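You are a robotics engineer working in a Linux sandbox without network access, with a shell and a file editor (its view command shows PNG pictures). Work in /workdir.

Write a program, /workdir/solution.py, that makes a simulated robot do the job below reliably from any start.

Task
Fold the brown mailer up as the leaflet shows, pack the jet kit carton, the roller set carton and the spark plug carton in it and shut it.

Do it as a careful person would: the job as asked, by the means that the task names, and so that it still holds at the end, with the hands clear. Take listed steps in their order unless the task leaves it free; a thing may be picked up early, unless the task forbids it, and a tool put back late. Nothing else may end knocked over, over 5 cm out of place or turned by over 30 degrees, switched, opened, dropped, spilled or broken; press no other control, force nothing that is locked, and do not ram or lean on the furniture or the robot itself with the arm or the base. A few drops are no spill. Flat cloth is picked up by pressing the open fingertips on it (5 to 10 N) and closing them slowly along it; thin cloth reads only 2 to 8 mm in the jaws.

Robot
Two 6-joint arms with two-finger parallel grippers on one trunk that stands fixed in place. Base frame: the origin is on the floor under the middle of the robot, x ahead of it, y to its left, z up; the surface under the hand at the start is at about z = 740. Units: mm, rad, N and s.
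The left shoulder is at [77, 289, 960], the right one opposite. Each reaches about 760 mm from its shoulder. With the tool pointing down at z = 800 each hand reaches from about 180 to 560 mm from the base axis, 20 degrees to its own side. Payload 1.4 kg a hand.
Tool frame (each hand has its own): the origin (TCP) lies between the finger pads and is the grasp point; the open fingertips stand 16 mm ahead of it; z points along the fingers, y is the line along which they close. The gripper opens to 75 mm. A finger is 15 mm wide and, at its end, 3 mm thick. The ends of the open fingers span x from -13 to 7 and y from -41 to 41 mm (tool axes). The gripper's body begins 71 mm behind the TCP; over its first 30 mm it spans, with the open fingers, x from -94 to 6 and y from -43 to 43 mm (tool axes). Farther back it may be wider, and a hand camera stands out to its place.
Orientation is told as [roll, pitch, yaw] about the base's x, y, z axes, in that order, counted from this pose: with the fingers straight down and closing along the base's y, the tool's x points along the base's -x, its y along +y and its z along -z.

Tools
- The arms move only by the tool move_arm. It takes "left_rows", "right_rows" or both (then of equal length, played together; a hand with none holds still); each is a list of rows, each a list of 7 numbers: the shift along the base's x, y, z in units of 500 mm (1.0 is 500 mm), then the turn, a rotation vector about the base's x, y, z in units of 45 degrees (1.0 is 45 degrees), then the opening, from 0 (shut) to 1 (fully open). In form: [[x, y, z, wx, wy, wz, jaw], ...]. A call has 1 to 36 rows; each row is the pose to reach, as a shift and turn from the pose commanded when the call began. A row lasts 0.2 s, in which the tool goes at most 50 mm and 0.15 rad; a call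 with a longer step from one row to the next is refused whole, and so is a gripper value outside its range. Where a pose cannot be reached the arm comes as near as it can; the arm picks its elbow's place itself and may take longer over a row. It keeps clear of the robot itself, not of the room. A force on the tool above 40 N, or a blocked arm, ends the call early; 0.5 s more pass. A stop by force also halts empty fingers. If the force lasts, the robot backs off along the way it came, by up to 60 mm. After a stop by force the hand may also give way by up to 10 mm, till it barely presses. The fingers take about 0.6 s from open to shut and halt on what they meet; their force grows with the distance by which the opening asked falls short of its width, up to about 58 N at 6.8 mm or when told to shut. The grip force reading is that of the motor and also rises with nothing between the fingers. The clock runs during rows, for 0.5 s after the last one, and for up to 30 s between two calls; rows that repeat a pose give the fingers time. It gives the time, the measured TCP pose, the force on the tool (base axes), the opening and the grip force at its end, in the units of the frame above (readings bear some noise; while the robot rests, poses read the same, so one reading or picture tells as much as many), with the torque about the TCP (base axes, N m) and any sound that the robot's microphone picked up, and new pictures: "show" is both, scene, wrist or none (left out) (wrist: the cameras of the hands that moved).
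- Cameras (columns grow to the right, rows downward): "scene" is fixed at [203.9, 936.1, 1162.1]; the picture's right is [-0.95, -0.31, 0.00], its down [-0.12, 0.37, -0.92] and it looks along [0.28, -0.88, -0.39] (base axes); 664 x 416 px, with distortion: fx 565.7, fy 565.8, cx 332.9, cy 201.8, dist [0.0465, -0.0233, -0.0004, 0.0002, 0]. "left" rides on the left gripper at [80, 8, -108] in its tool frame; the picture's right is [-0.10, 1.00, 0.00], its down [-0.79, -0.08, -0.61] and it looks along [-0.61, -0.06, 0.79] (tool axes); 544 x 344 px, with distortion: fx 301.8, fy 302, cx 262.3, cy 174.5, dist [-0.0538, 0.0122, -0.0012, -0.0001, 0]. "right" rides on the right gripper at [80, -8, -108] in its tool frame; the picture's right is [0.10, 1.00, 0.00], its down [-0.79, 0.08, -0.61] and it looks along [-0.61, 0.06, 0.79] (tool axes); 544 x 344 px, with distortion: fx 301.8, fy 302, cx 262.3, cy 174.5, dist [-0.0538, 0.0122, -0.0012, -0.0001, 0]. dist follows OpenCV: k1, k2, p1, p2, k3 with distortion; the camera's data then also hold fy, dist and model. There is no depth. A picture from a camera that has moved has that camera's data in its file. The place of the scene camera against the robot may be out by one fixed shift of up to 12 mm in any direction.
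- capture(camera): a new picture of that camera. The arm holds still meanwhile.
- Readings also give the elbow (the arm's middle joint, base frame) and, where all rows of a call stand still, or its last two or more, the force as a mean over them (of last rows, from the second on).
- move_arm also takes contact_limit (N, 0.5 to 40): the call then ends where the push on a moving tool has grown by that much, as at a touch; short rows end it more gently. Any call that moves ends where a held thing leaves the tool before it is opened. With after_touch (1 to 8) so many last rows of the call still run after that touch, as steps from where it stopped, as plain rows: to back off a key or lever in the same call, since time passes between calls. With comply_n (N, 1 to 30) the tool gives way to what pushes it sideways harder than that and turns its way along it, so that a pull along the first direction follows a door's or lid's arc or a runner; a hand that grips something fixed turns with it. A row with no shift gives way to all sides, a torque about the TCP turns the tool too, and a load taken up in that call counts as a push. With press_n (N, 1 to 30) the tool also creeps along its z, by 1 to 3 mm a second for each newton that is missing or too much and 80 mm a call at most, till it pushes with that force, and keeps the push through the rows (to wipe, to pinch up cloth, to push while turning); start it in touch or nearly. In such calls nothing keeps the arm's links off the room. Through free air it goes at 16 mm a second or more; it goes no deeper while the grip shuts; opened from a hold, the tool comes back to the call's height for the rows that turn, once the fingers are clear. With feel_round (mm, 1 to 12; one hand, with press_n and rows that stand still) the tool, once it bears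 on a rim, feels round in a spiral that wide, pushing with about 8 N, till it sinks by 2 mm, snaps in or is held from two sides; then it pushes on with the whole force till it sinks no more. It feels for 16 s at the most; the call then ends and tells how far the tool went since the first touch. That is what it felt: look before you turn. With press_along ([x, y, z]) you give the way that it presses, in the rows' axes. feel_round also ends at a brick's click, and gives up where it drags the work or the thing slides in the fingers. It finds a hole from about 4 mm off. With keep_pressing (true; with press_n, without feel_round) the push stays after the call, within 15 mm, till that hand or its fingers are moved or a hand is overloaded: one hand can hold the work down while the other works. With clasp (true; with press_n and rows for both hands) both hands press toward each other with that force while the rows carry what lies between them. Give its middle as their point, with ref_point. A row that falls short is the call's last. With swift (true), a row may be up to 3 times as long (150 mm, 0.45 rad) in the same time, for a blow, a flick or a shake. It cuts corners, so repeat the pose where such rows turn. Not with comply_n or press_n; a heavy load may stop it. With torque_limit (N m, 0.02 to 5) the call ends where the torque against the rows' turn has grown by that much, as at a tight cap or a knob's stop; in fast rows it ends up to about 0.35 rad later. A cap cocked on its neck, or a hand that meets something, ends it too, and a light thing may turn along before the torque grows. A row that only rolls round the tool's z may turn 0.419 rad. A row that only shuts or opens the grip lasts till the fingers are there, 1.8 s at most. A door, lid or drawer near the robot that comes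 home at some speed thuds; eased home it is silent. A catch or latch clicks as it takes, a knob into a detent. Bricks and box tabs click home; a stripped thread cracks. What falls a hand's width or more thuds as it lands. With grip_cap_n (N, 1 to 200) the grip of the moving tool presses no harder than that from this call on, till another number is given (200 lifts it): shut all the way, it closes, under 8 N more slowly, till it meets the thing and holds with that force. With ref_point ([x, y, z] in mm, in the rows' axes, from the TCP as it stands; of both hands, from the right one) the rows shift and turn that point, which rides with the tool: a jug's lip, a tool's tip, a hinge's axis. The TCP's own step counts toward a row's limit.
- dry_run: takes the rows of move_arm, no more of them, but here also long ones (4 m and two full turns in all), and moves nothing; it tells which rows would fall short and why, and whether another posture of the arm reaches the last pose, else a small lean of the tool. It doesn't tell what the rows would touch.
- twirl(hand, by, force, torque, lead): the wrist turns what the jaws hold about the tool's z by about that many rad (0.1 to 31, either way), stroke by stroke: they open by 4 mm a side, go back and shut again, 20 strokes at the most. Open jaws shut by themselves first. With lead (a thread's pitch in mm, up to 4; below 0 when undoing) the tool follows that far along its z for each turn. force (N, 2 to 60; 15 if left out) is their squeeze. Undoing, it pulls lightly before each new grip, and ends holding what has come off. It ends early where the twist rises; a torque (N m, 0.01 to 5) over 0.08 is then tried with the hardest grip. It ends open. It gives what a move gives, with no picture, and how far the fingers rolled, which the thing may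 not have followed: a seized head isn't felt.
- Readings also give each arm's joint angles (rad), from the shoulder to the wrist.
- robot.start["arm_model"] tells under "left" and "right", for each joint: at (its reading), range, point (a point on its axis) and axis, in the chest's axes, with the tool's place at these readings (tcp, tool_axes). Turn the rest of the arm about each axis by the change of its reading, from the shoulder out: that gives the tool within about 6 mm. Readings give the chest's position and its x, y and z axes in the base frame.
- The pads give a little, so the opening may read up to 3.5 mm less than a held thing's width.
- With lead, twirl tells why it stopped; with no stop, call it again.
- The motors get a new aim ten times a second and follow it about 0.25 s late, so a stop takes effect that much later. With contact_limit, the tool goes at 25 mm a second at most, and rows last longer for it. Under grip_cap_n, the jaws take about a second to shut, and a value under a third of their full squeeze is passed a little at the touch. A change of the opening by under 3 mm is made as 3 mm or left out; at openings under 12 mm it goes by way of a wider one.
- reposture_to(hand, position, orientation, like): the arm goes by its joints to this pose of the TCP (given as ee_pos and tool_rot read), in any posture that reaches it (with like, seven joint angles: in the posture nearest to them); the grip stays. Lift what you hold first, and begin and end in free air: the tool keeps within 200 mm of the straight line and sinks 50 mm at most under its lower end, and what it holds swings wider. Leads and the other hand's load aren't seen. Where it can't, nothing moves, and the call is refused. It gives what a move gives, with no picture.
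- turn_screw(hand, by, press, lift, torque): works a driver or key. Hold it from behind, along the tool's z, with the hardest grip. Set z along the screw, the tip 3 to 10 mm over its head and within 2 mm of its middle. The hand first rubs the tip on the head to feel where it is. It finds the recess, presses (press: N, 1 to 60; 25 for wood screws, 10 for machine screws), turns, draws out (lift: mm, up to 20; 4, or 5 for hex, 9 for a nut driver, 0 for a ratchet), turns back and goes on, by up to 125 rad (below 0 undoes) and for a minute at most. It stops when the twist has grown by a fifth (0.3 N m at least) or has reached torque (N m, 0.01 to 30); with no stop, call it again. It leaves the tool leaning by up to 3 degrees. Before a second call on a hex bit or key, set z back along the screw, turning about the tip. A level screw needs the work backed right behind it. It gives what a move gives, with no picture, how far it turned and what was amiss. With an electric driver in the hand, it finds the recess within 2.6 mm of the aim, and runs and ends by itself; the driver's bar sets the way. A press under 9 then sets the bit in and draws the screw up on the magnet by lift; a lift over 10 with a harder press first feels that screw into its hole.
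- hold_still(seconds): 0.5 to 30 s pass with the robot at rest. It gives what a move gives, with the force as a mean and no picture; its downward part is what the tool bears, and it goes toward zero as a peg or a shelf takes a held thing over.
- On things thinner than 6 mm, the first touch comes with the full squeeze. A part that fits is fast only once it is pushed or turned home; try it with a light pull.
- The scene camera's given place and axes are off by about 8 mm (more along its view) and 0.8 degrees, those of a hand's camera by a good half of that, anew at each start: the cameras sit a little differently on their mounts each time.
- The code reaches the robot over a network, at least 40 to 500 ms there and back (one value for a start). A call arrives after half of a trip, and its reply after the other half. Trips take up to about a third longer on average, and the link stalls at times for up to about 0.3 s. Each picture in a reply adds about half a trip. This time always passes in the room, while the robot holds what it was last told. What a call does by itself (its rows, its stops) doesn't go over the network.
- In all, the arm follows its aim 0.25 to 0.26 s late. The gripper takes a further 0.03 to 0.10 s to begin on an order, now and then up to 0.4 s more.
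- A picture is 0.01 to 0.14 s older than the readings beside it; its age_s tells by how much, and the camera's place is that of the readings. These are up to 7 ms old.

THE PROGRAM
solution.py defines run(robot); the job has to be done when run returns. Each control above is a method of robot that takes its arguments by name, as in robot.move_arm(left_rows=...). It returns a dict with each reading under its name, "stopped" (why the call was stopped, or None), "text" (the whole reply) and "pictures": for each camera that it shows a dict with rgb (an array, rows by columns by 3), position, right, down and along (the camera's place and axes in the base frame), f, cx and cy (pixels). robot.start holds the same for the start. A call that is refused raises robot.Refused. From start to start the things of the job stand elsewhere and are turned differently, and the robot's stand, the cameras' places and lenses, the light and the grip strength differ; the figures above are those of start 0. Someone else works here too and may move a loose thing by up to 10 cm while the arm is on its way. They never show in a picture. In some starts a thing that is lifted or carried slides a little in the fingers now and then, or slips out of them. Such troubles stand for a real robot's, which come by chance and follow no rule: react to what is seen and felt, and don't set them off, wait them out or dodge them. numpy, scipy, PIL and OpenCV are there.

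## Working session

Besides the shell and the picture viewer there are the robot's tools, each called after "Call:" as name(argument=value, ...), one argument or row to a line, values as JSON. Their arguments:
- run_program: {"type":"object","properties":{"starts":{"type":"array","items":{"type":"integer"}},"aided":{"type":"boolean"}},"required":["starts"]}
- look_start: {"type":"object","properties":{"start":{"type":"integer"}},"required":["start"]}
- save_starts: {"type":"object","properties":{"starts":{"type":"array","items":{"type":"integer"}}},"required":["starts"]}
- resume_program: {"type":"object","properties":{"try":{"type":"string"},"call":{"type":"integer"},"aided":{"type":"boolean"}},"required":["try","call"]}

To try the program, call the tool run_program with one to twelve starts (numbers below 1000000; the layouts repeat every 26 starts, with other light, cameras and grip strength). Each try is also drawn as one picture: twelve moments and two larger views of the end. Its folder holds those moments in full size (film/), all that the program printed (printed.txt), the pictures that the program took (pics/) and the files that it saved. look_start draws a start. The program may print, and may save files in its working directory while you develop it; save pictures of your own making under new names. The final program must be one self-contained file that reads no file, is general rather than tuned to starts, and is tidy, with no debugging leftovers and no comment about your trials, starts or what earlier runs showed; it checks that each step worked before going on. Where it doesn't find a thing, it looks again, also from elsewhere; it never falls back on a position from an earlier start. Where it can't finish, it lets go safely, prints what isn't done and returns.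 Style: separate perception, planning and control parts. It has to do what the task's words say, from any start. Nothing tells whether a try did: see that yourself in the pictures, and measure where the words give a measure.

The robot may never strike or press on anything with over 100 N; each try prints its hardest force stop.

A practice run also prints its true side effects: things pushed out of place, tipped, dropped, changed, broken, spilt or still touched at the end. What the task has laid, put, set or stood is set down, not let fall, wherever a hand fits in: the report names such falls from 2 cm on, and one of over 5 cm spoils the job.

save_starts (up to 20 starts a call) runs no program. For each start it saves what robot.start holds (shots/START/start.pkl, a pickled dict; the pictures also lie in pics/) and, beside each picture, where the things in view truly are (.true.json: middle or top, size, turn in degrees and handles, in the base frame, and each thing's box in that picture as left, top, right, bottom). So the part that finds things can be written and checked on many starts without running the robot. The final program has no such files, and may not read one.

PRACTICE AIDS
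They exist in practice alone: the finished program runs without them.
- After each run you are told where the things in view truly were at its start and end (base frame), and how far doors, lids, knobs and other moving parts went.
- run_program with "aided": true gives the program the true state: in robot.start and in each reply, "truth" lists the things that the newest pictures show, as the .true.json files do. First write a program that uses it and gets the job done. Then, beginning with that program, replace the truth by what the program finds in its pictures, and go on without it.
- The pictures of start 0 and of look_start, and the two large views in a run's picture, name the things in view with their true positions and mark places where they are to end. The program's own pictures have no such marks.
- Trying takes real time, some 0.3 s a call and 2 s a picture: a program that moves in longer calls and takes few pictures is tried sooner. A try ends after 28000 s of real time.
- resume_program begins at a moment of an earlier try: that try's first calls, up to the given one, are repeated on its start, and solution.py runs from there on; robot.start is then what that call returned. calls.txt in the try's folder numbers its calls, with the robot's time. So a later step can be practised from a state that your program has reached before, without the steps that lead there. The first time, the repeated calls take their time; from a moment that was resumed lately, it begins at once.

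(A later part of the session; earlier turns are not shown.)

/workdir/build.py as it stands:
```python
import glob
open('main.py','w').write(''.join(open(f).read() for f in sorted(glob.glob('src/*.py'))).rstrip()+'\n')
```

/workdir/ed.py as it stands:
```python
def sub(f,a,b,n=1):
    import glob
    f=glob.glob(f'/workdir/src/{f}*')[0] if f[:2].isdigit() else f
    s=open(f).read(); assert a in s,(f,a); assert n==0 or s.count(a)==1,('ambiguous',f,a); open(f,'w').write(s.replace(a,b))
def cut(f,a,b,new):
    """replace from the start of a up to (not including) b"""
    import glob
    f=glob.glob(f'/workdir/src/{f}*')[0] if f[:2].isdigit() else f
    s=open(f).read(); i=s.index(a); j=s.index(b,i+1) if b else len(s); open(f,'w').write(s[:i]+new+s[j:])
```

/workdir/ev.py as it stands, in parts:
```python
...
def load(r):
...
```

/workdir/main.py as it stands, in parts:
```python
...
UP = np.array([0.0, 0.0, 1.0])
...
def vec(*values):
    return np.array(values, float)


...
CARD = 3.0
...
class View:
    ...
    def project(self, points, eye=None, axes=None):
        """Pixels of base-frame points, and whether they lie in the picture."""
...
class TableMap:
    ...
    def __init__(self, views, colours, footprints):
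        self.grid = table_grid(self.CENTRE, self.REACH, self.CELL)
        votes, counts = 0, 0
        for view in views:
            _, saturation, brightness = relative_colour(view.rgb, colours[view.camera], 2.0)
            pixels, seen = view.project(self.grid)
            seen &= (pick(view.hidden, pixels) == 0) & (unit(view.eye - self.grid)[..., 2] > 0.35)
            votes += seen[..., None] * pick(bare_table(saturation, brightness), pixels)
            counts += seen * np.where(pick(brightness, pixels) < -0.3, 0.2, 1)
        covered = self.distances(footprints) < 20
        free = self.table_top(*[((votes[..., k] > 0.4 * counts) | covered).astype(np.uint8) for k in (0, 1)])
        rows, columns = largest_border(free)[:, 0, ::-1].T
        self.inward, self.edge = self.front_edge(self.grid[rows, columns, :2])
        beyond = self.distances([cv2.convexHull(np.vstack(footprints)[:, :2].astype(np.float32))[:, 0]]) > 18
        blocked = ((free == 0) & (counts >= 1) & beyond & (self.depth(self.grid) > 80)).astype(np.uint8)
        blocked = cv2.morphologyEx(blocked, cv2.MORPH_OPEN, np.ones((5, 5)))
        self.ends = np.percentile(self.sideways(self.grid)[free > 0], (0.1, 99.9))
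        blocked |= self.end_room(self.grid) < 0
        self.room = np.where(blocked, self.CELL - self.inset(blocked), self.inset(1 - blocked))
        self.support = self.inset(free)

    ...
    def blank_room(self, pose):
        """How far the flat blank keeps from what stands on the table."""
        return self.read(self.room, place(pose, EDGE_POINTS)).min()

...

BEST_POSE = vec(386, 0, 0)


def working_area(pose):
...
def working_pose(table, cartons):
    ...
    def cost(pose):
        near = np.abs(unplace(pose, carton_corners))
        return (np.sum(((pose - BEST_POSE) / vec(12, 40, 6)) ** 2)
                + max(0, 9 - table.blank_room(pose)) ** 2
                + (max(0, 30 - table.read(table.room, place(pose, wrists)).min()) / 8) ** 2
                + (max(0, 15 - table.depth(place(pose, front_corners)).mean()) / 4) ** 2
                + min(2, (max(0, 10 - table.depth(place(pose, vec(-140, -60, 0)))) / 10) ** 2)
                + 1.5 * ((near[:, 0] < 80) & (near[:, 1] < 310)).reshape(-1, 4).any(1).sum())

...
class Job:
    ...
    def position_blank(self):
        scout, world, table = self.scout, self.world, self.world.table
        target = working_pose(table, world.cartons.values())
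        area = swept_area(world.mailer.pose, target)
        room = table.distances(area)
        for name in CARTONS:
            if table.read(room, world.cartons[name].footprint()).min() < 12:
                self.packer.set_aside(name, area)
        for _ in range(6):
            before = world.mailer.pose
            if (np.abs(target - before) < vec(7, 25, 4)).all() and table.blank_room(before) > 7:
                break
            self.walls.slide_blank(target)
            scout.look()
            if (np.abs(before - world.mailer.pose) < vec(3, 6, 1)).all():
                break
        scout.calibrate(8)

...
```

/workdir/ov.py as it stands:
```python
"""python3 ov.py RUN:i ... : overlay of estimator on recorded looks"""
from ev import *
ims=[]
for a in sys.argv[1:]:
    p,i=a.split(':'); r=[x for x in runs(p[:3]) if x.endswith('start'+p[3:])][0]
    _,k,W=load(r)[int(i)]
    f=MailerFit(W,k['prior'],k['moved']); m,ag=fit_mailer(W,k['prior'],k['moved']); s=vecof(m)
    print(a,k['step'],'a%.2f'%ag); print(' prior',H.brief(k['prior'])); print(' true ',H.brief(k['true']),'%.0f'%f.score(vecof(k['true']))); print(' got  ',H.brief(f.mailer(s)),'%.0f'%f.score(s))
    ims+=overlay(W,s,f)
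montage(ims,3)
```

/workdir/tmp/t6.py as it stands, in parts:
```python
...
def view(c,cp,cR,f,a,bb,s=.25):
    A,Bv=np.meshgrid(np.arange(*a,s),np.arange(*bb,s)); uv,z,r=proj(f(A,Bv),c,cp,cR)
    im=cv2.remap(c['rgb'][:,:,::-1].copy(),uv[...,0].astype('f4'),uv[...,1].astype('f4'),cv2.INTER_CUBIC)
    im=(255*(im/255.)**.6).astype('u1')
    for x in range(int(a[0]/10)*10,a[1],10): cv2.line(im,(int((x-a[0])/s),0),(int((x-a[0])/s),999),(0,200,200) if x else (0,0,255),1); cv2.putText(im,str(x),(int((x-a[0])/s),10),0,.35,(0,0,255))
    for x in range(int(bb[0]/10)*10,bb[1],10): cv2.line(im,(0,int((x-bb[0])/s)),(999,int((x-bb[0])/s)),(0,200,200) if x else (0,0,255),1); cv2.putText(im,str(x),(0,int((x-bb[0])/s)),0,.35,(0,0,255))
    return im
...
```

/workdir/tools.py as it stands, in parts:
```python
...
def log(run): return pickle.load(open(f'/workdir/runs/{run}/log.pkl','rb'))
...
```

View /workdir/tmp/a.png

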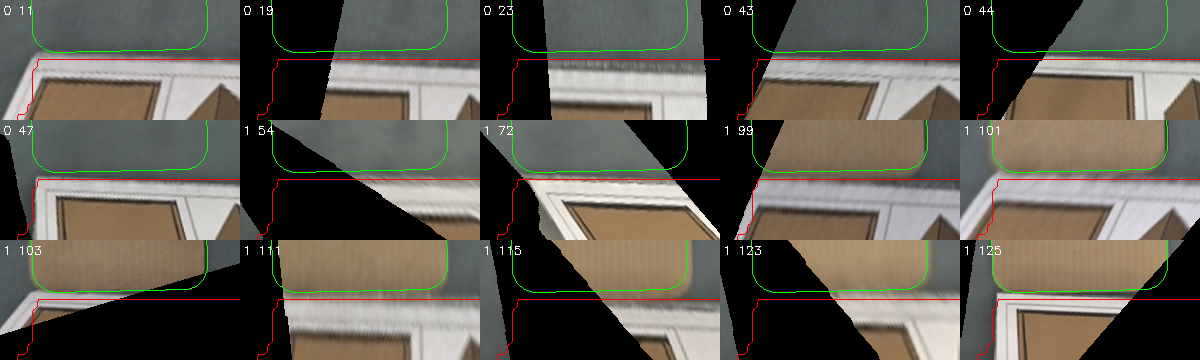

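```bash
cd /workdir && cat > tmp/e.py <<'E'
from ed import *
sub('35','pixels, seen = view.project(self.grid)\n','pixels, seen = view.project(self.grid + 2 * CARD * UP)  # an overhang this low traps the blank\n')
E
PYTHONPATH=. python3 tmp/e.py; python3 build.py; python3 t28.py 070_start340 070_start308 070_start334 070_start336 070_start326 070_start251 070_start243 070_start245 069 067_start193 067_start199 067_start202 065_start144 065_start180; rm -f detail.txt; grep -c . /dev/null; python3 - <<'E'
import pickle,harness
L=pickle.load(open('runs/070_start265/log.pkl','rb')); print([(i,k['calls'][-1]) for i,k in enumerate(L['looks']) if 270<k['calls'][-1]<330])
E
```

```text
070 340 L2 [365.5  26.    0. ] 9 | used [373.9  24.2   1.2] -1 | start 64 bw8
070 308 L22 [355.5   0.    0. ] 9 | used [355.6 -37.8   5.1] 4 | start 18 bw15
070 334 L22 [355.5   0.    0. ] 9 | used [353.9 -39.6   5.2] 6 | start 19 bw16
070 336 L24 [346.5 -44.    2.5] 9 | used [349.4 -41.2   6. ] 5 | start 33 bw16
070 326 L14 [343.5  79.   -6. ] 8 | used [335.   38.9  -7.8] 11 | start 42 bw14
070 251 L17 [373. -56.  -2.] 7 | used [377.3  -0.4   0.1] -6 | start 21 bw15
070 243 L9 [365.5 -22.    4. ] 9 | used [368.3 -14.5  -2.5] 4 | start 52 bw15
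070 245 L11 [356.5  15.   -2. ] 9 | used [362.6  29.9  -2.9] 4 | start 19 bw15
069 230 L22 [355.5   0.    0. ] 9 | used [362.   25.6   1.3] 1 | start 18 bw8
069 232 L24 [349.5 -68.    4. ] 8 | used [352.1 -12.8   6.8] 1 | start 33 bw16
069 256 L22 [352.5  44.   -2.5] 9 | used [363.2  28.    0.4] -4 | start 19 bw8
069 258 L24 [343.5 -31.    6. ] 9 | used [354.  -43.4   3.2] -1 | start 30 bw15
069 282 L22 [355.5   0.    0. ] 9 | used [356.  -16.6   1.8] 7 | start 19 bw15
069 284 L24 [346.5 -48.    5. ] 9 | used [351.  -12.8   6.9] 0 | start 32 bw16
067 193 L11 [356.5  15.   -2. ] 9 | used [370.8  16.   -3.3] -5 | start 20 bw16
067 199 L17 [367. -22.   2.] 8 | used [381.4 -15.5   4.2] -6 | start 19 bw16
067 202 L20 [373.  12.  -3.] 9 | used [381.5  -1.7  -1.6] -1 | start 38 bw16
065 144 L14 [342.   75.   -7.5] 9 | used [351.   75.8  -7.8] 0 | start 43 bw16
065 180 L24 [349.5 -49.    5. ] 9 | used [351.6 -25.6   6.6] 1 | start 33 bw17
0
[(11, 277), (12, 280), (13, 284), (14, 287), (15, 298), (16, 301), (17, 304), (18, 326)]
```

```bash
cd /workdir && cat > tmp/e.py <<'E'
from ed import *
sub('35','pixels, seen = view.project(self.grid + 2 * CARD * UP)  # an overhang this low traps the blank\n','pixels, seen = view.project(self.grid)\n')
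sub('50','max(0, 9 - table.blank_room(pose)) ** 2','max(0, BLANK_ROOM + 2 - table.blank_room(pose)) ** 2')
sub('50','BEST_POSE = vec(386, 0, 0)\n','BEST_POSE = vec(386, 0, 0)\nBLANK_ROOM = 10  # any nearer, and the flat blank may get caught under what stands on the table\n')
sub('90','table.blank_room(before) > 7','table.blank_room(before) > BLANK_ROOM')
E
PYTHONPATH=. python3 tmp/e.py; python3 build.py; python3 ov.py 070265:16 | cut -c1-200; cat src/40_fit.py
```

```text
070265:16 roll the right side wall a0.71
 prior (399 -51 2.1 t0) fw88 bw87 l2 lfe87 lbe93 liw-3 lw3 rfe89 rbe102 row26 rwt-4 riw3 rw2
 true  (398 -52 2.2 t0) fw88 bw88 lfe88 lbe90 rfe88 rbe97 row50 rwt7 696
 got   (399 -51 2.1 t0) fw88 bw87 l2 lfe87 lbe93 liw-3 lw2 rfe89 rbe102 row26 rwt-4 riw4 rw2 794
def inside(polygon, point):
    return cv2.pointPolygonTest(polygon.astype(np.float32), tuple(map(float, point)), False) >= 0


def edge_samples():
    """Points along all cuts and creases: their panel, flat place and outward way, and which lie on cuts."""
    rows = []
    for index, panel in enumerate(PANELS.values()):
        for point, outward in zip(*border_samples(panel.shape, 6.0)):
            beyond = [name for name, other in PANELS.items() if inside(other.shape, point + outward)]
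            if inside(OUTLINE, point - 2 * outward) and beyond in ([], [panel.parent]):
                rows.append((index, vec(*point, CARD / 2), vec(*outward, 0), not beyond))
    return tuple(map(np.array, zip(*rows)))


EDGE_PANELS, EDGE_POINTS, EDGE_OUTWARD, EDGE_IS_CUT = edge_samples()
PANEL_SIDES = np.array([np.resize(ConvexHull(panel.shape).equations, (8, 3)) for panel in PANELS.values()], np.float32)
PANEL_CORNERS = np.array([at_height(panel.shape.take(range(8), 0, mode="clip"), CARD / 2) for panel in PANELS.values()])


def first_hits(eye, rays, turns, shifts):
    """How far rays go before they meet a panel."""
    origin = np.einsum("pi,pij->pj", eye - shifts, turns)[..., None].astype(np.float32)
    local = (turns.transpose(0, 2, 1) @ rays.T).astype(np.float32)
    reach = (CARD / 2 - origin[:, 2]) / (local[:, 2] + 1e-9)
    beyond = PANEL_SIDES[..., :2] @ (origin[:, :2] + reach[:, None] * local[:, :2]) + PANEL_SIDES[..., 2:]
    return np.where((beyond.max(1) < 0) & (reach > 0), reach, np.inf).min(0)


Matches = namedtuple("Matches", "samples pixels across shift strength outline")


class CardEvidence:
    """What one view shows of the card: where it is brown, where the brown ends and where dark lines run."""

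    def __init__(self, view):
        self.view = view
        colour = log_colour(view.rgb, 1.0)
        warmth, redness = colour[..., 0] - colour[..., 2], colour[..., 0] - colour[..., 1]
        brown = np.clip(np.minimum(warmth / 0.3, (redness + 0.03) / 0.14), 0, 1) * (warmth < 0.3 + 2.5 * redness)
        votes = (2 * brown - 1.1) * (view.hidden == 0) * (np.abs(warmth - 0.2) < 0.5) * (redness > -0.25)
        self.votes = cv2.resize(votes, None, fx=0.5, fy=0.5, interpolation=cv2.INTER_AREA)
        self.slope = np.dstack(np.gradient(warmth + redness)[::-1])
        down, right = np.gradient(log_colour(view.rgb, 1.1).mean(2))
        self.bend = np.dstack([np.gradient(right, axis=1), 2 * np.gradient(right, axis=0), np.gradient(down, axis=0)])

    def overlap(self, polygons):
        """Brown minus other pixels under the polygons."""
        mask = np.zeros(self.votes.shape, np.uint8)
        pixels = np.round(8 * np.clip(self.view.project(polygons)[0], -2000, 2000) - 4).astype(np.int32)
        for polygon in pixels:
            cv2.fillConvexPoly(mask, polygon, 1, shift=4)
        return 4 * float(self.votes[mask > 0].sum())

    def match(self, turns, shifts, reach):
        """Looks, within reach pixels, for each edge that should be visible."""
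        view, turn = self.view, turns[EDGE_PANELS]
        points = np.einsum("nij,nj->ni", turn, EDGE_POINTS) + shifts[EDGE_PANELS]
        outward = np.einsum("nij,nj->ni", turn, EDGE_OUTWARD)
        distance, rays = np.linalg.norm(points - view.eye, axis=1), unit(points - view.eye)
        tangents = np.cross(outward, turn[..., 2])
        aside = unit(np.cross(rays, tangents))
        aside *= np.where((aside * outward).sum(1) < 0, -1, 1)[:, None]
        pixels, seen, across = image_normals(view, points, tangents, aside)
        k = np.nonzero(seen & (np.abs((rays * tangents).sum(1)) < 0.93))[0]
        k = k[first_hits(view.eye, rays[k], turns, shifts) > distance[k] - 2]
        outline = np.isinf(first_hits(view.eye, unit(rays[k] + 0.012 * aside[k]), turns, shifts))
        bulge = (EDGE_IS_CUT[k] & outline) * np.abs((aside[k] * turn[k, :, 2]).sum(1)) * CARD / 2
        pixels, across = pixels[k] + across[k] * (bulge * view.focal[0] / distance[k])[:, None], across[k]
        offsets = np.arange(-reach - 1, reach + 1.1)
        probes = pixels[:, None] + offsets[:, None] * across[:, None]
        x, y = across.T
        steps = np.einsum("nki,ni->nk", pick(self.slope, probes), -across) / 0.07
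        lines = np.einsum("nki,ni->nk", pick(self.bend, probes), np.c_[x * x, x * y, y * y]) / 0.03
        shift, strength = strongest(np.where(outline[:, None], steps, lines) * (1 - 0.4 * (offsets / offsets[0]) ** 2),
                                    offsets)
        return Matches(k, pixels, across, shift, np.clip(1.5 * strength - 0.5, 0, 1), outline)


class MailerFit:
    """Fits the mailer's state (pose, tilt and folds) to a few views, starting from what is expected."""

    NAMES = ["pose"] * 3 + ["tilt", *list(PANELS)[1:]]
    RANGES = {"tilt": (0, 36), "wall": (0, 105), "ear": (-36, 130), "lid": (-30, 94), "tuck": (-6, 115),
              "top": (0, 95), "wing": (-6, 125)}
    # Shapes that a run of folds takes, from the one named on.
    SHAPES = {"lid": [(-10, 65), (15, 65), (30, 68), (50, 68), (65, 75), (90, 90)],
              **{side + " outer wall": [(23, 0, 0), (52, 0, 0), (52, 48, 65), (90, 82, 98)] for side in HANDS}}
    LOCKED = {"front wall": 90, "back wall": 89.7, "{} front ear": 90, "{} back ear": 90,
              "{} outer wall": 90, "{} wall top": 83, "{} inner wall": 97}

    def __init__(self, views, expected, moved):
        self.evidence = [CardEvidence(view) for view in views]
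        self.expected = np.r_[expected.pose, expected.tilt, list(expected.angle.values())[1:]]
        self.moved = [self.NAMES.index(name) for name in moved if name != "pose"]
        self.spread = np.r_[15, 15, 5, 0.2 if expected.tilt < 2 else 2, np.full(len(PANELS) - 1, 2.0)]
        self.spread[self.moved] = 15

    def prior(self, state):
        """What is expected and within what spread; a locked side wall makes the box rigid."""
        expected, spread = self.expected.copy(), self.spread.copy()
        for side in filter(self.mailer(state).locked, HANDS):
            rigid = [self.NAMES.index(name.format(side)) for name in self.LOCKED]
            expected[rigid], spread[rigid] = list(self.LOCKED.values()), 0.15
        return expected, spread

    @staticmethod
    def mailer(state):
        mailer = Mailer(state[:3])
        mailer.tilt = state[3]
        mailer.angle.update(zip(list(PANELS)[1:], state[4:]))
        return mailer

    def frames(self, state):
        return tuple(map(np.array, zip(*self.mailer(state).frames().values())))

    def overlap(self, state):
        turns, shifts = self.frames(state)
        polygons = PANEL_CORNERS @ turns.transpose(0, 2, 1) + shifts[:, None]
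        return sum(evidence.overlap(polygons) for evidence in self.evidence)

    def score(self, state):
        """How well a state explains the brown area and the edges; no edge counts twice."""
        score, frames = self.overlap(state) / 60, self.frames(state)
        for evidence in self.evidence:
            found = evidence.match(*frames, 2)
            cells = (found.pixels + found.shift[:, None] * found.across) // 7 @ [1, 1000]
            _, members, counts = np.unique(cells, return_inverse=True, return_counts=True)
            due = np.where(found.outline, 0.6, np.where(EDGE_IS_CUT[found.samples], 0.35, 0.15))
            score += ((found.strength - due) / counts[members]).sum()
        return score - np.log1p(((state - self.expected) / self.spread) ** 2).sum()

    def slide(self, state, steps):
        """Climbs to the pose at which the mailer covers most of the brown."""
        best = self.overlap(state)
        for step in steps:
            for _ in range(12):
                trials = state + np.pad(np.r_[np.eye(3), -np.eye(3)] * step * [1, 1, 0.4], ((0, 0), (0, len(PANELS))))
                overlaps = [self.overlap(trial) for trial in trials]
                if max(overlaps) <= best:
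                    break
                state, best = trials[np.argmax(overlaps)], max(overlaps)
        return state

    def scan(self, state, index):
        """Tries one fold through its whole range."""
        angles = np.r_[state[index], np.arange(*self.RANGES[self.NAMES[index].split()[-1]], 3.0)]
        trials = np.tile(state, (len(angles), 1))
        trials[:, index] = angles
        if self.NAMES[index] == "tilt" and state[5] < 40:
            trials = np.r_[trials, trials + np.outer(angles - state[5], np.eye(len(state))[5])]
        shapes = [np.r_[state[:index], shape, state[index + len(shape):]]
                  for shape in self.SHAPES.get(self.NAMES[index], [])]
        return max([*trials, *shapes], key=self.score)

    def refine(self, state, reaches):
        """Draws the model's edges onto those seen; each camera may turn a little.  Also gives the agreement."""
        count, (expected, spread) = len(state), self.prior(state)
        prior = np.diag(1 / np.r_[spread, np.full(2 * len(self.evidence), 0.8)] ** 2)
        nudges = np.zeros(2 * len(self.evidence))

        def points(at):
            turns, shifts = self.frames(at)
            return np.einsum("nij,nj->ni", turns[EDGE_PANELS], EDGE_POINTS) + shifts[EDGE_PANELS]

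        for reach in reaches:
            varied = np.array([points(at) for at in np.r_[[state], state + 0.1 * np.eye(count)]])
            matches = [evidence.match(*self.frames(state), reach) for evidence in self.evidence]
            rows = []
            for i, (evidence, found) in enumerate(zip(self.evidence, matches)):
                pixels = evidence.view.project(varied[:, found.samples])[0]
                rows.append(np.c_[10 * ((pixels[1:] - pixels[0]) * found.across).sum(2).T,
                                  np.kron(np.eye(len(matches))[i], found.across)])
            jacobian, found = np.vstack(rows), Matches(*map(np.concatenate, zip(*matches)))
            trust = found.strength * np.where(found.outline | EDGE_IS_CUT[found.samples], 1, 0.3)
            change = np.r_[np.zeros(count), nudges]
            for scale in np.maximum(reach * vec(0.6, 0.4, 0.25, 0.25), 0.9):
                miss = found.shift - jacobian @ change
                weights = trust / (2 * scale * (1 + (miss / scale) ** 2 / 2)) ** 2
                change = np.linalg.solve(jacobian.T @ (weights[:, None] * jacobian) + prior,
                                         jacobian.T @ (weights * found.shift) + prior[:, :count] @ (expected - state))
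            state, nudges = state + change[:count], change[count:]
        agreeing = found.outline & (found.strength > 0.3) & (np.abs(miss) < 2)
        return state, agreeing.sum() / (found.outline.sum() + 10)

    def solve(self, start=None):
        state = self.slide(self.expected if start is None else start, (8, 3))
        for reaches in ((9, 6, 4), (5, 3, 3)):
            for index in self.moved:
                state = self.scan(state, index)
            state, agreement = self.refine(state, reaches)
        return state, agreement

    def search(self):
        """Fits from the likeliest poses far round the expected one."""
        offsets = np.mgrid[-120:121:30, -120:121:30, -30:31:15].reshape(3, -1).T
        trials = sorted(self.expected + np.pad(offsets, ((0, 0), (0, len(PANELS)))), key=self.overlap)
        starts = [self.expected] + [self.refine(self.slide(trial, (15, 6)), (12, 8, 5))[0] for trial in trials[-4:]]
        return self.solve(self.solve(max(starts, key=self.score))[0])


def fit_mailer(views, expected, moved):
    """The mailer as the views show it, and the share of its outline that they confirm."""
    state, agreement = MailerFit(views, expected, moved).solve()
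    if agreement < 0.82:
        wide = MailerFit(views, expected, MailerFit.NAMES)
        state, agreement = max((state, agreement), wide.search(), key=lambda fit: wide.score(fit[0]))
    return MailerFit.mailer(state), agreement
```

View /workdir/tmp/a.png

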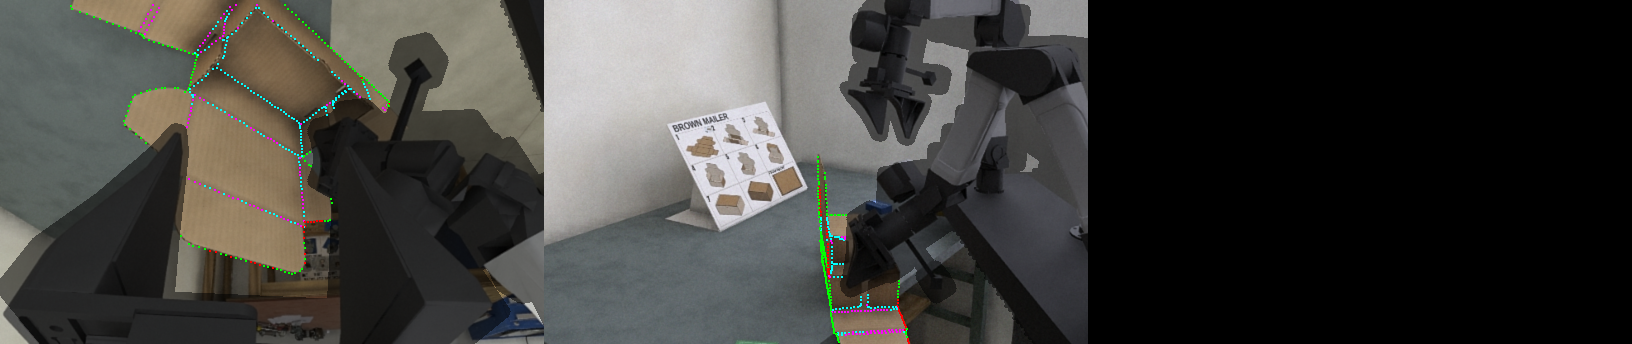

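```bash
cd /workdir && grep -n "EDGE_POINTS" src/*.py && cmp solution.py tmp/v1.py && echo same && wc -l src/*.py && grep -n "0.75\|0.72\|0.68\|0.66" src/70_*.py src/90_*.py
```

```text
src/25_things.py:16:EDGE_POINTS = at_height(border_samples(OUTLINE, 12.0)[0], 0)
src/35_table.py:103:        return self.read(self.room, place(pose, EDGE_POINTS)).min()
src/40_fit.py:16:EDGE_PANELS, EDGE_POINTS, EDGE_OUTWARD, EDGE_IS_CUT = edge_samples()
src/40_fit.py:58:        points = np.einsum("nij,nj->ni", turn, EDGE_POINTS) + shifts[EDGE_PANELS]
src/40_fit.py:164:            return np.einsum("nij,nj->ni", turns[EDGE_PANELS], EDGE_POINTS) + shifts[EDGE_PANELS]
same
   118 src/10_head.py
   198 src/20_arm.py
   101 src/25_things.py
   217 src/30_view.py
   197 src/35_table.py
   210 src/40_fit.py
   240 src/50_plan.py
   248 src/60_control.py
   177 src/70_look.py
   371 src/80_walls.py
   271 src/85_pack.py
   174 src/90_job.py
  2522 total
src/70_look.py:160:        for detour, needed in (((0, 0, 0), 0.75), ((0, 0, 0), 0.72), ((40, 70, 30), 0.68), ((-30, -40, 40), 0.66)):
```

```bash
cd /workdir && cat src/70_*.py
```

```text
class Stance:
    """Ways in the mailer's frame, written for a working right hand and mirrored for a working left one."""

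    def __init__(self, motion, pose, worker):
        self.motion, self.pose = motion, np.array(pose)
        self.worker, self.holder = worker, OTHER[worker]
        self.mirror = np.diag([1.0, -SIGN[worker], 1.0])
        for hand in motion.hands.values():
            hand.use(FINGERTIP)

    def work_with(self, sideways):
        """Puts the working point beside the middle of the fingertips."""
        self.motion.hands[self.worker].use(self.mirror @ (FINGERTIP + vec(0, sideways, 0)))

    def to_base(self, way):
        turn = rot_z(self.pose[2]) @ self.mirror
        return Way(place(self.pose, self.mirror @ way.at), turn @ way.axes @ self.mirror, way.gap, turn @ way.push)

    def from_base(self, way):
        back = self.mirror @ rot_z(-self.pose[2])
        return Way(self.mirror @ unplace(self.pose, way.at), back @ way.axes @ self.mirror, way.gap, back @ way.push)

    def tip(self, name):
        return self.from_base(self.motion.where(name)).at

    def move(self, work=(), hold=(), step=35.0, **options):
        self.motion.move({self.worker: [self.to_base(way) for way in work],
                          self.holder: [self.to_base(way) for way in hold]}, step, **options)

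    def reach(self, work=None, hold=None, **options):
        ways = {self.worker: work, self.holder: hold}
        self.motion.reach({name: self.to_base(way) for name, way in ways.items() if way}, **options)

    def sweep(self, path, **options):
        self.motion.sweep({self.worker: [self.to_base(way) for way in path]}, **options)

    def follow_holder(self):
        """Allows for the way that the gripping hand has taken the mailer off its place."""
        self.pose[:2] -= self.motion.lag(self.holder)[:2]


# ======================================================================================================
# Skills
# ======================================================================================================

class Scout:
    """Takes the pictures and keeps what they show."""

    def __init__(self, motion):
        self.motion, self.arms, self.world = motion, motion.arms, motion.world
        self.scene_camera = nominal_camera(motion.reading["pictures"]["scene"])
        self.colours, self.fingertips = {}, {}
        self.rounds, self.round_poses = [], []

    def capture(self, camera):
        return View(camera, self.motion.capture(camera)).register(self.arms, self.scene_camera)

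    def park(self, hands=HANDS):
        self.motion.swing({name: parked(self.arms[name]) for name in hands})

    def views_from(self, eye, target, hands=HANDS):
        """Pictures by the hands from eye toward target (mailer's frame, mirrored for the right hand)."""
        ends = np.array([eye, target], float)
        joints = {name: parked(arm) if name in hands else self.motion.joints(name) for name, arm in self.arms.items()}
        for name in hands:
            eye, target = place(self.world.mailer.pose, ends * [1, SIGN[name], 1])
            other = OTHER[name]
            joints[name] = aim_camera(self.arms[name], self.world, eye, target, (self.arms[other], joints[other]))
        self.motion.swing({name: joints[name] for name in hands})
        return [self.capture(name) for name in hands]

    def survey(self):
        """Finds the flat blank, the cartons and the table."""
        views = [self.capture(camera) for camera in CAMERAS]
        self.park()
        views += [self.capture(camera) for camera in CAMERAS]
        for reach in (450, 650, None):
            pose, area = search_blank(views, (400, 0), 400, np.arange(-180, 180, 4), 8.0)
            if area > 30000:
                break
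            if reach is None:
                raise Trouble("the mailer is nowhere to be seen")
            views += [self.view_of(name, vec(reach, 150 * SIGN[name], TABLE)) for name in HANDS]
            self.park()
        self.world.mailer = Mailer(pose)
        views = self.calibrate(7)
        for eye, target in (((40, 130, 330), (300, 100, 0)), ((-30, 230, 330), (120, 380, 0)),
                            ((-110, 230, 330), (-80, 380, 0))):
            views += self.views_from(eye, target)
        for name in HANDS:
            self.colours[name] = table_colour([view for view in views if view.camera == name], self.world.mailer.pose)
        found = {name: find_carton(views, self.colours, name) for name in CARTONS}
        self.world.cartons = {name: carton for name, carton in found.items() if carton}
        self.map_table(views)
        self.world.cartons = {name: found[name] or self.search_carton(name) for name in CARTONS}
        self.map_table(views)

    def map_table(self, views):
        footprints = [carton.footprint() for carton in self.world.cartons.values()]
        self.world.table = TableMap(views, self.colours, footprints + [footprint(self.world.mailer.pose)])

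    def calibrate(self, count):
        """Looks at the flat blank from all sides and calibrates arms and cameras on its outline."""
        pose, views = self.world.mailer.pose, []
        self.park()
        scene = self.capture("scene")
        for name, arm in self.arms.items():
            for q in calibration_tour(arm, self.arms[OTHER[name]], pose, count):
                with suppress(Trouble):
                    self.motion.swing({name: q})
                views.append(self.capture(name))
        guesses = [search_blank([view], pose, 70, pose[2] + np.arange(-15, 16, 3), 6.0)[0] for view in views]
        for reaches in ((18, 12, 8, 5, 3, 2), (6, 3, 2)):
            sightings = [sight_blank(view, guess, reaches) for view, guess in zip(views, guesses)]
            rounds = self.rounds + [[sighting for sighting in sightings if sighting]]
            poses = calibrate(self.arms, rounds, self.round_poses + [pose], self.fingertips)
            pose, guesses = poses[-1], [poses[-1]] * len(views)
            for name, arm in self.arms.items():
                own = [view.register(self.arms, None) for view in views if view.camera == name]
                self.fingertips[name] = max(sight_fingertips(arm, own), self.fingertips.get(name, []), key=len)
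        if min(sum(s.view.camera == name for s in rounds[-1]) for name in HANDS) < 3:
            raise Trouble("the cameras do not see the blank well enough")
        self.rounds, self.round_poses, self.world.mailer.pose = rounds, poses, pose
        self.motion.accept_pose()
        guess = search_blank([scene], pose, 90, pose[2] + np.arange(-6, 7, 3), 6.0)[0]
        sighting = sight_blank(scene, guess, (10, 6, 4, 3, 2))
        if sighting:
            self.scene_camera = place(pose, sighting.eye), rot_z(pose[2]) @ sighting.axes
            self.colours["scene"] = table_colour([scene.register(self.arms, self.scene_camera)], pose)
        return views

    def view_of(self, name, target):
        arm, other = self.arms[name], self.arms[OTHER[name]]
        reach = (target - arm.points[0]) * [1, 1, 0]
        eye = target - np.clip(np.linalg.norm(reach) - 300, -60, 130) * unit(reach) + 330 * UP
        self.motion.swing({name: aim_camera(arm, self.world, eye, target, (other, parked(other))),
                           other.name: parked(other)})
        return self.capture(name)

    def search_carton(self, name):
        """Looks where a carton was last seen, where the scene camera sees its colour, and all over the table."""
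        table = self.world.table
        hints = [self.world.cartons[name].pose[:2]] if name in self.world.cartons else []
        if "scene" in self.colours:
            view = self.capture("scene")
            hints += [blob.centre for blob in carton_blobs(view, view.hidden, self.colours["scene"], name)]
        spots = [vec(x, side * y) for side in (1, -1) for x, y in ((450, 280), (320, 400), (100, 520), (600, 200))]
        spots.sort(key=lambda spot: np.linalg.norm(spot - hints[0]) if hints else 0)
        targets = [target for target in at_height(hints + spots, TABLE)
                   if table.depth(target) > -40 and table.read(table.room, target) > 0]
        for target in targets:
            hand = "left" if unplace(self.world.mailer.pose, target)[1] > 0 else "right"
            carton = find_carton([self.view_of(hand, target)], self.colours, name)
            if carton:
                return carton
        raise Trouble(f"the {name} carton is nowhere to be seen")

    def look(self, moved=(), hands=HANDS):
        """Measures the mailer afresh, if need be from elsewhere.  Moved names the folds that may have changed."""
        for detour, needed in (((0, 0, 0), 0.75), ((0, 0, 0), 0.72), ((40, 70, 30), 0.68), ((-30, -40, 40), 0.66)):
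            before = self.world.mailer
            eye, target = (((-170, 190, 370), (10, 30, 90)) if before.angle["back wall"] > 50 else
                           ((-130, 170, 340), (20, 30, 0)))
            views = self.views_from(vec(*eye) + detour, target, hands)
            scene = [self.capture("scene")] if "scene" in self.colours else []
            if self.measure(views + scene, moved) > needed and np.abs(self.world.mailer.pose - before.pose).max() < 50:
                return views
        raise Trouble("the mailer cannot be made out")

    def measure(self, views, moved):
        """Fits the mailer to the views, and tells how well they bear the fit out."""
        mailer, agreement = fit_mailer(views, self.world.mailer, moved)
        if agreement > 0.4:
            self.world.mailer = mailer
        return agreement
```

```bash
cd /workdir && sed -i 's/^EDGE_POINTS = at_height/BLANK_RIM = at_height/' src/25_things.py && sed -i 's/place(pose, EDGE_POINTS)/place(pose, BLANK_RIM)/' src/35_table.py && sed -i 's/((40, 70, 30), 0.68), ((-30, -40, 40), 0.66))/((40, 70, 30), 0.67), ((-30, -40, 40), 0.62))/' src/70_look.py && python3 build.py && grep -n "BLANK_RIM\|0.62))" main.py && cat src/85_*.py
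```

```text
332:BLANK_RIM = at_height(border_samples(OUTLINE, 12.0)[0], 0)
737:        return self.read(self.room, place(pose, BLANK_RIM)).min()
1689:        for detour, needed in (((0, 0, 0), 0.75), ((0, 0, 0), 0.72), ((40, 70, 30), 0.67), ((-30, -40, 40), 0.62)):
class Packer(Skill):
    """Moves cartons about the table and into the box."""

    GRIP_FORCE = 10
    PITCHES = (30, 35, 25)  # at these a hand fits between the front wall and the raised lid

    def middle(self, carton):
        """The middle of a carton's top in the mailer's frame."""
        return unplace(self.world.mailer.pose, place(carton.pose, UP * (carton.floor + carton.size[2])))

    def in_box(self, carton):
        return (np.abs(self.middle(carton)[:2]) < (61, 100)).all()

    def way_home(self, carton):
        """The shift that would take a carton to its place in the box."""
        return (vec(2, 52 * CARTONS[carton.name].slot, 0) - self.middle(carton)) * [1, 1, 0]

    def pick_up(self, name, grip):
        """Takes a carton after a last close look at it."""
        scout, motion, carton, hand = self.scout, self.motion, self.world.cartons[name], grip.hand
        way = Way(*grip.on(carton), FULL_GAP, 0 * UP)
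        scout.park([OTHER[hand]])
        motion.hands[hand].use(FINGERTIP)
        motion.reach({hand: way.backed(30).shifted(0, 0, 70)})
        motion.move({hand: [way.backed(10).shifted(0, 0, 40)]})
        seen = find_carton([scout.capture(hand)], scout.colours, name, carton.floor)
        if seen:
            seen.pose[2] = carton.pose[2] + wrap(seen.pose[2] - carton.pose[2], 180)
        if not seen or np.abs(seen.pose - carton.pose).max() > 20:
            motion.move({hand: [way.backed(30).shifted(0, 0, 80)]})
            self.world.cartons[name] = seen or scout.search_carton(name)
            raise Trouble(f"the {name} carton has moved")
        self.world.cartons[name] = seen
        way = Way(*grip.on(seen), min(seen.size[1] + 22, FULL_GAP), 0 * UP)
        motion.move({hand: [way.shifted(0, 0, 28), way]}, step=14)
        motion.move({hand: [way.opened(0)] * 4}, grip_cap_n=self.GRIP_FORCE)
        if abs(motion.opening(hand) - seen.size[1]) > 6:
            self.world.missed_grips.append((name, grip))
            raise Trouble(f"the hand missed the {name} carton")

    @contextmanager
    def carrying(self, name, hand):
        """Lifts a gripped carton, watches for its slipping out, and notes where the hand last had it."""
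        motion = self.motion
        motion.carrying = True
        try:
            motion.move({hand: [motion.hands[hand].goal.shifted(0, 0, 30)]}, step=15)
            yield
        finally:
            motion.carrying = False
            at, axes = motion.where(hand)[:2]
            pose = np.r_[at[:2], np.degrees(np.arctan2(-axes[0, 1], axes[1, 1]))]
            self.world.cartons[name] = self.world.cartons[name]._replace(pose=pose)

    def set_aside(self, name, keep_clear):
        """Moves a carton to a free, handy place."""
        scout, motion, carton = self.scout, self.motion, self.world.cartons[name]
        others = [other.footprint() for other in self.world.cartons.values() if other is not carton]
        for cost, grip in easiest_grips(motion.arms, self.world, carton, (30, 15, 45, 0, 55, -15), off_centre=True):
            spot = free_spot(motion.arms, self.world, carton, keep_clear + others, grip)
            if spot and cost < 40:
                break
        else:
            raise Trouble(f"no hand can move the {name} carton to a free place")
        hand, down = grip.hand, Way(*grip.on(spot), 0, 0 * UP)
        self.pick_up(name, grip)
        with self.carrying(name, hand):
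            motion.reach({hand: down.shifted(0, 0, 36)})
            motion.move({hand: [down, down.pushing(0, 0, -2)]}, step=8)
        free = down.opened(min(spot.size[1] + 20, FULL_GAP))
        motion.move({hand: [free] * 3 + [free.shifted(0, 0, 30), free.backed(10).shifted(0, 0, 45)]}, grip_cap_n=200)
        self.world.cartons[name] = find_carton([scout.capture(hand)], scout.colours, name) or scout.search_carton(name)

    def pack(self, name):
        """Sets a carton down in the box and nudges it to its side."""
        cost, grip = easiest_grips(self.motion.arms, self.world, self.world.cartons[name], self.PITCHES)[0]
        if cost > 2.5:
            self.set_aside(name, [footprint(self.world.mailer.pose)])
            _, grip = easiest_grips(self.motion.arms, self.world, self.world.cartons[name], self.PITCHES)[0]
        self.pick_up(name, grip)
        hand = grip.hand
        stance = self.stance(hand)
        width = self.world.cartons[name].size[1]
        slot = -SIGN[hand] * CARTONS[name].slot
        down = Way(vec(3, 36 * slot, CARD + 5), hand_axes(0, -grip.pitch), 0)
        with self.carrying(name, hand):
            stance.reach(down._replace(at=vec(-15, -190, 45)))
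            stance.move([down._replace(at=vec(-15, -175, 100)), down.shifted(-8, 0, 92), down.shifted(0, 0, 70)])
            stance.move([down, down.pushing(0, 0, -2)], step=10)
        free = down.opened(width + 8)
        stance.move([free] * 3, grip_cap_n=200)
        if slot:
            free = Way(down.at + vec(0, 19 * slot, 7), rot_x(12 * slot) @ down.axes, free.gap)
            stance.move([free.pushing(0, 0.5 * slot, 0), free.shifted(0, -4 * slot, 0)], step=4)
            free = free.shifted(0, -4 * slot, 0)
        stance.move([free.shifted(0, -5 * slot, 25), free.shifted(-15, -15 * slot, 110)], step=20)

    def settle(self, carton):
        """Slides a carton that lies askew in the box toward its place, with the fingertips on its top."""
        stance = self.stance("left" if self.middle(carton)[1] > 0 else "right")
        start, shift = stance.mirror @ self.middle(carton), stance.mirror @ self.way_home(carton)

        def finger(at):
            u, v = np.clip(at[:2], (-16, -74), (14, 74))
            return Way(vec(u, v, at[2]), hand_axes(0, -30, -v / 7), 0)

        above = finger(np.r_[start[:2], max(62, start[2] + 12)])
        with self.held_down(stance):
            stance.reach(above.shifted(-15, 0, 60))
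            stance.move([above], step=20)
            self.motion.lower(stance.worker, step=4, firmness=6)
            touch = np.r_[above.at[:2], stance.tip(stance.worker)[2]]
            stance.sweep([finger(at).pushing(0, 0, -4) for at in np.linspace(touch, touch + shift, 6)], limit=3)
            stance.move([finger(touch + shift), finger(touch + shift).shifted(-15, 0, 100)], step=20)


def toward_lid(angle):
    """The direction of a panel that hangs on the upright back wall, folded by angle in all."""
    return vec(-sind(angle), 0, cosd(angle))


class LidCloser(Skill):
    """Creases the lid's tuck and wings and shuts the lid."""

    LID = 119.5

    def hinge(self, v):
        """A point on the lid's hinge."""
        return on_flap((61.5, v), -FRONT, 73.2, self.angle["back wall"])[0]

    def lid_lean(self):
        return self.angle["lid"] + self.angle["back wall"] - 90

    @staticmethod
    def on_front_wall(gap, height=50):
        return Way(vec(-61.5 - 0.035 * height, 62 + 0.4 * (height - 50), height), hand_axes(-90, 0, 22), gap)

    def grip_front_wall(self, stance):
        stance.reach(hold=self.on_front_wall(38, 125))
        stance.move(hold=[self.on_front_wall(38)], step=20)
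        stance.move(hold=[self.on_front_wall(0)] * 4 + [self.on_front_wall(0).pushing(0, 0, -14)])
        self.check_grip(stance.holder, "front wall")

    def release_front_wall(self, stance):
        stance.move(hold=[self.on_front_wall(0), *[self.on_front_wall(38)] * 4, self.on_front_wall(38, 125)], step=20)
        stance.move(hold=[self.on_front_wall(38, 150).shifted(-10, 90, 0)])

    def centre_box(self):
        """Slides the box by its front wall to where both hands reach it well."""
        start = self.world.mailer.pose
        end = box_pose(self.world.table, start)
        if (np.abs(end - start) < vec(12, 18, 5)).all():
            return
        self.grip_front_wall(self.stance("right"))
        self.slide_box("left", end)
        self.release_front_wall(self.stance("right"))
        self.scout.look()

    def lid_stance(self):
        """The left hand holds the box, unless its side wall stands beyond the table's edge."""
        supported = self.world.table.depth(place(self.world.mailer.pose, vec(-10, 103, 0))) > 15
        return self.stance("right" if supported else "left")

    def crease_tuck(self, top):
        """Grips the tuck and turns it about its crease, leaning the lid back as it goes."""
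        stance = self.stance("right")
        start = vec(self.lid_lean(), self.angle["tuck"])

        def on_tuck(lid, tuck, gap=0, force=0.0):
            at = self.hinge(-52) + self.LID * toward_lid(lid) + 30 * toward_lid(lid + tuck)
            return Way(at, rot_y(-lid - tuck) @ hand_axes(90, 0, -45), gap, -force * toward_lid(lid + 90))

        self.grip_front_wall(stance)
        stance.reach(on_tuck(*start, 45).backed(95))
        stance.move([on_tuck(*start, 45)], step=25)
        stance.move([on_tuck(*start)] * 3)
        self.check_grip(stance.worker, "tuck")
        stance.move([on_tuck(*state, 0, 2.8) for state in np.linspace(start, (-30, top), 24)])
        self.motion.pause(6)
        stance.move([on_tuck(*state) for state in np.linspace((-30, top), (-12, 70), 8)])
        free = on_tuck(-12, 70, 38)
        stance.move([free] * 4 + [free.backed(100)])
        self.release_front_wall(stance)

    def crease_wing(self, side, top):
        """Swings a wing round the lid's edge with one finger and pinches it against the lid."""
        stance, z = self.stance(side), 124
        hinge = self.hinge(0)
        u = hinge[0] - (z - hinge[2]) * np.tan(np.radians(self.lid_lean()))
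        axes = hand_axes(-90, 0, -42)
        lever = 45 if self.angle[f"{side} wing"] < 15 else 39  # a fresh crease is stiffer

        def behind(angle):
            along, opening = vec(-sind(angle), -cosd(angle), 0), vec(cosd(angle), -sind(angle), 0)
            turned = rot_z(np.interp(angle, [0, 60], [15, 0])) @ axes
            give = np.interp(angle, [0, 15, 45, 70, 110], [0, 7, 7, 4, 0])  # the lid yields to the push
            at = (vec(u - give, -92.3, z + 7 * sind(angle) ** 2) + np.interp(angle, [35, 90], [lever, 38]) * along
                  + np.interp(angle, [45, 90], [6, 2]) * opening)
            gap = np.interp(angle, [0, 90, 135], [20, 65, 40])
            return Way(at + turned[:, 1] * gap / 2, turned, gap,
                       -opening * np.interp(angle, [40, 100, 135], [3.5, 2.5, 1]))

        def astride(gap):
            return Way(vec(u + CARD / 2 - min(gap, 30) / 2, -55, z), axes, gap)

        self.grip_front_wall(stance)
        ready = behind(0).relaxed().shifted(18, 0, 0)
        stance.reach(ready._replace(at=vec(-10, -200, 140)))
        stance.move([ready.shifted(0, -50, 0), ready])
        for first in (0, 45, 90):
            stance.move([behind(angle) for angle in np.linspace(first, first + 45, 7)], step=8)
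        stance.move([astride(gap) for gap in np.linspace(36, 4.6 + 0.6 * (180 - top), 7)])
        self.motion.pause(6)
        free = astride(FULL_GAP)
        stance.move([astride(gap) for gap in (20, 30, 45, 60)] + [free] * 2)
        stance.move([free.shifted(0, -75, 10), free.shifted(-50, -140, 60)], step=20)
        self.release_front_wall(stance)

    def crease_lid(self, top):
        """Bends the lid forward with the fingertips from behind."""
        stance, hinge = self.lid_stance(), self.hinge(-25)

        def behind(angle, force=0.0):
            at = hinge + 102 * toward_lid(angle) - np.interp(angle, [-12, 32], [18, 4]) * toward_lid(angle + 90)
            return Way(at, rot_y(-15) @ hand_axes(90, 0, -30), 0, force * toward_lid(angle + 90))

        start = self.lid_lean()
        ready = behind(start).shifted(10, 0, 0)
        with self.held_down(stance):
            stance.reach(ready.shifted(-50, -130, 30))
            stance.move([ready.shifted(0, -90, 0), ready])
            stance.sweep([behind(angle, 2.5) for angle in np.linspace(start, top, 12)], limit=3)
            self.motion.pause(4)
            stance.move([behind(angle) for angle in np.linspace(top, 0.3 * top, 6)], step=12)
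            stance.move([behind(0.3 * top).shifted(0, -30, 40), behind(0.3 * top).shifted(-40, -130, 40)])

    def shut(self):
        """Leads the tuck down behind the front wall with one finger, then presses the lid with the other."""
        stance, hinge = self.lid_stance(), self.hinge(-25)

        def on_tuck(lid, tuck):
            axes = rot_y(min(-3, 90 - lid - tuck / 2)) @ hand_axes(90, 0, -30)
            tuck_folding, lid_folding = toward_lid(lid + tuck + 90), toward_lid(lid + 90)
            at = hinge + self.LID * toward_lid(lid) + 40 * toward_lid(lid + tuck) - 2 * tuck_folding
            gap = ((at - hinge) @ lid_folding + CARD / 2) / (axes[:, 1] @ lid_folding)
            gap = np.clip(gap + np.interp(40 * toward_lid(lid + tuck) @ axes[:, 2], [8, 24], [22, 4]), 0, FULL_GAP)
            tuck_force = 4 * np.clip((tuck - 59) / 42, 0, 1)
            lid_force = max(0, 170 - tuck_force * (40 + self.LID * cosd(tuck))) / 85 * (lid > 10)
            return Way(at - axes[:, 1] * gap / 2, axes, gap, tuck_force * tuck_folding + lid_force * lid_folding)

        def on_lid(lid, force):
            axes = rot_y(-12) @ hand_axes(90, 0, -30)
            return Way(hinge + radius * toward_lid(lid) + axes[:, 1] * 32, axes, 64, force * toward_lid(lid + 90))

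        states = [(min(self.lid_lean(), 55), self.angle["tuck"])]
        states += [state for state in ((12, 85), (30, 100), (48, 112), (62, 112), (72, 106))
                   if state[0] > states[0][0] + 5]
        path = [on_tuck(*state) for a, b in zip(states, states[1:]) for state in np.linspace(a, b, 7)[1:]]
        radius = np.linalg.norm(path[-1].at - path[-1].axes[:, 1] * path[-1].gap / 2 - hinge)
        ready = on_tuck(*states[0]).relaxed().opened(64)
        with self.held_down(stance):
            stance.reach(ready.shifted(-20, -110, 40))
            stance.move([ready.shifted(0, -70, 40), ready.shifted(0, 0, 30)])
            stance.sweep(path, stride=2, tolerance=14)
            self.check_hold(stance)
            stance.sweep([on_lid(lid, 2.5) for lid in np.linspace(72, 88, 6)], stride=1, tolerance=16)
            stance.move([on_lid(90, 4)] * 3 + [on_lid(90, 8)] * 2, step=6)
            self.motion.pause(6)
            stance.move([on_lid(90, 0), on_lid(90, 0).shifted(-20, -40, 110)], step=10)
```

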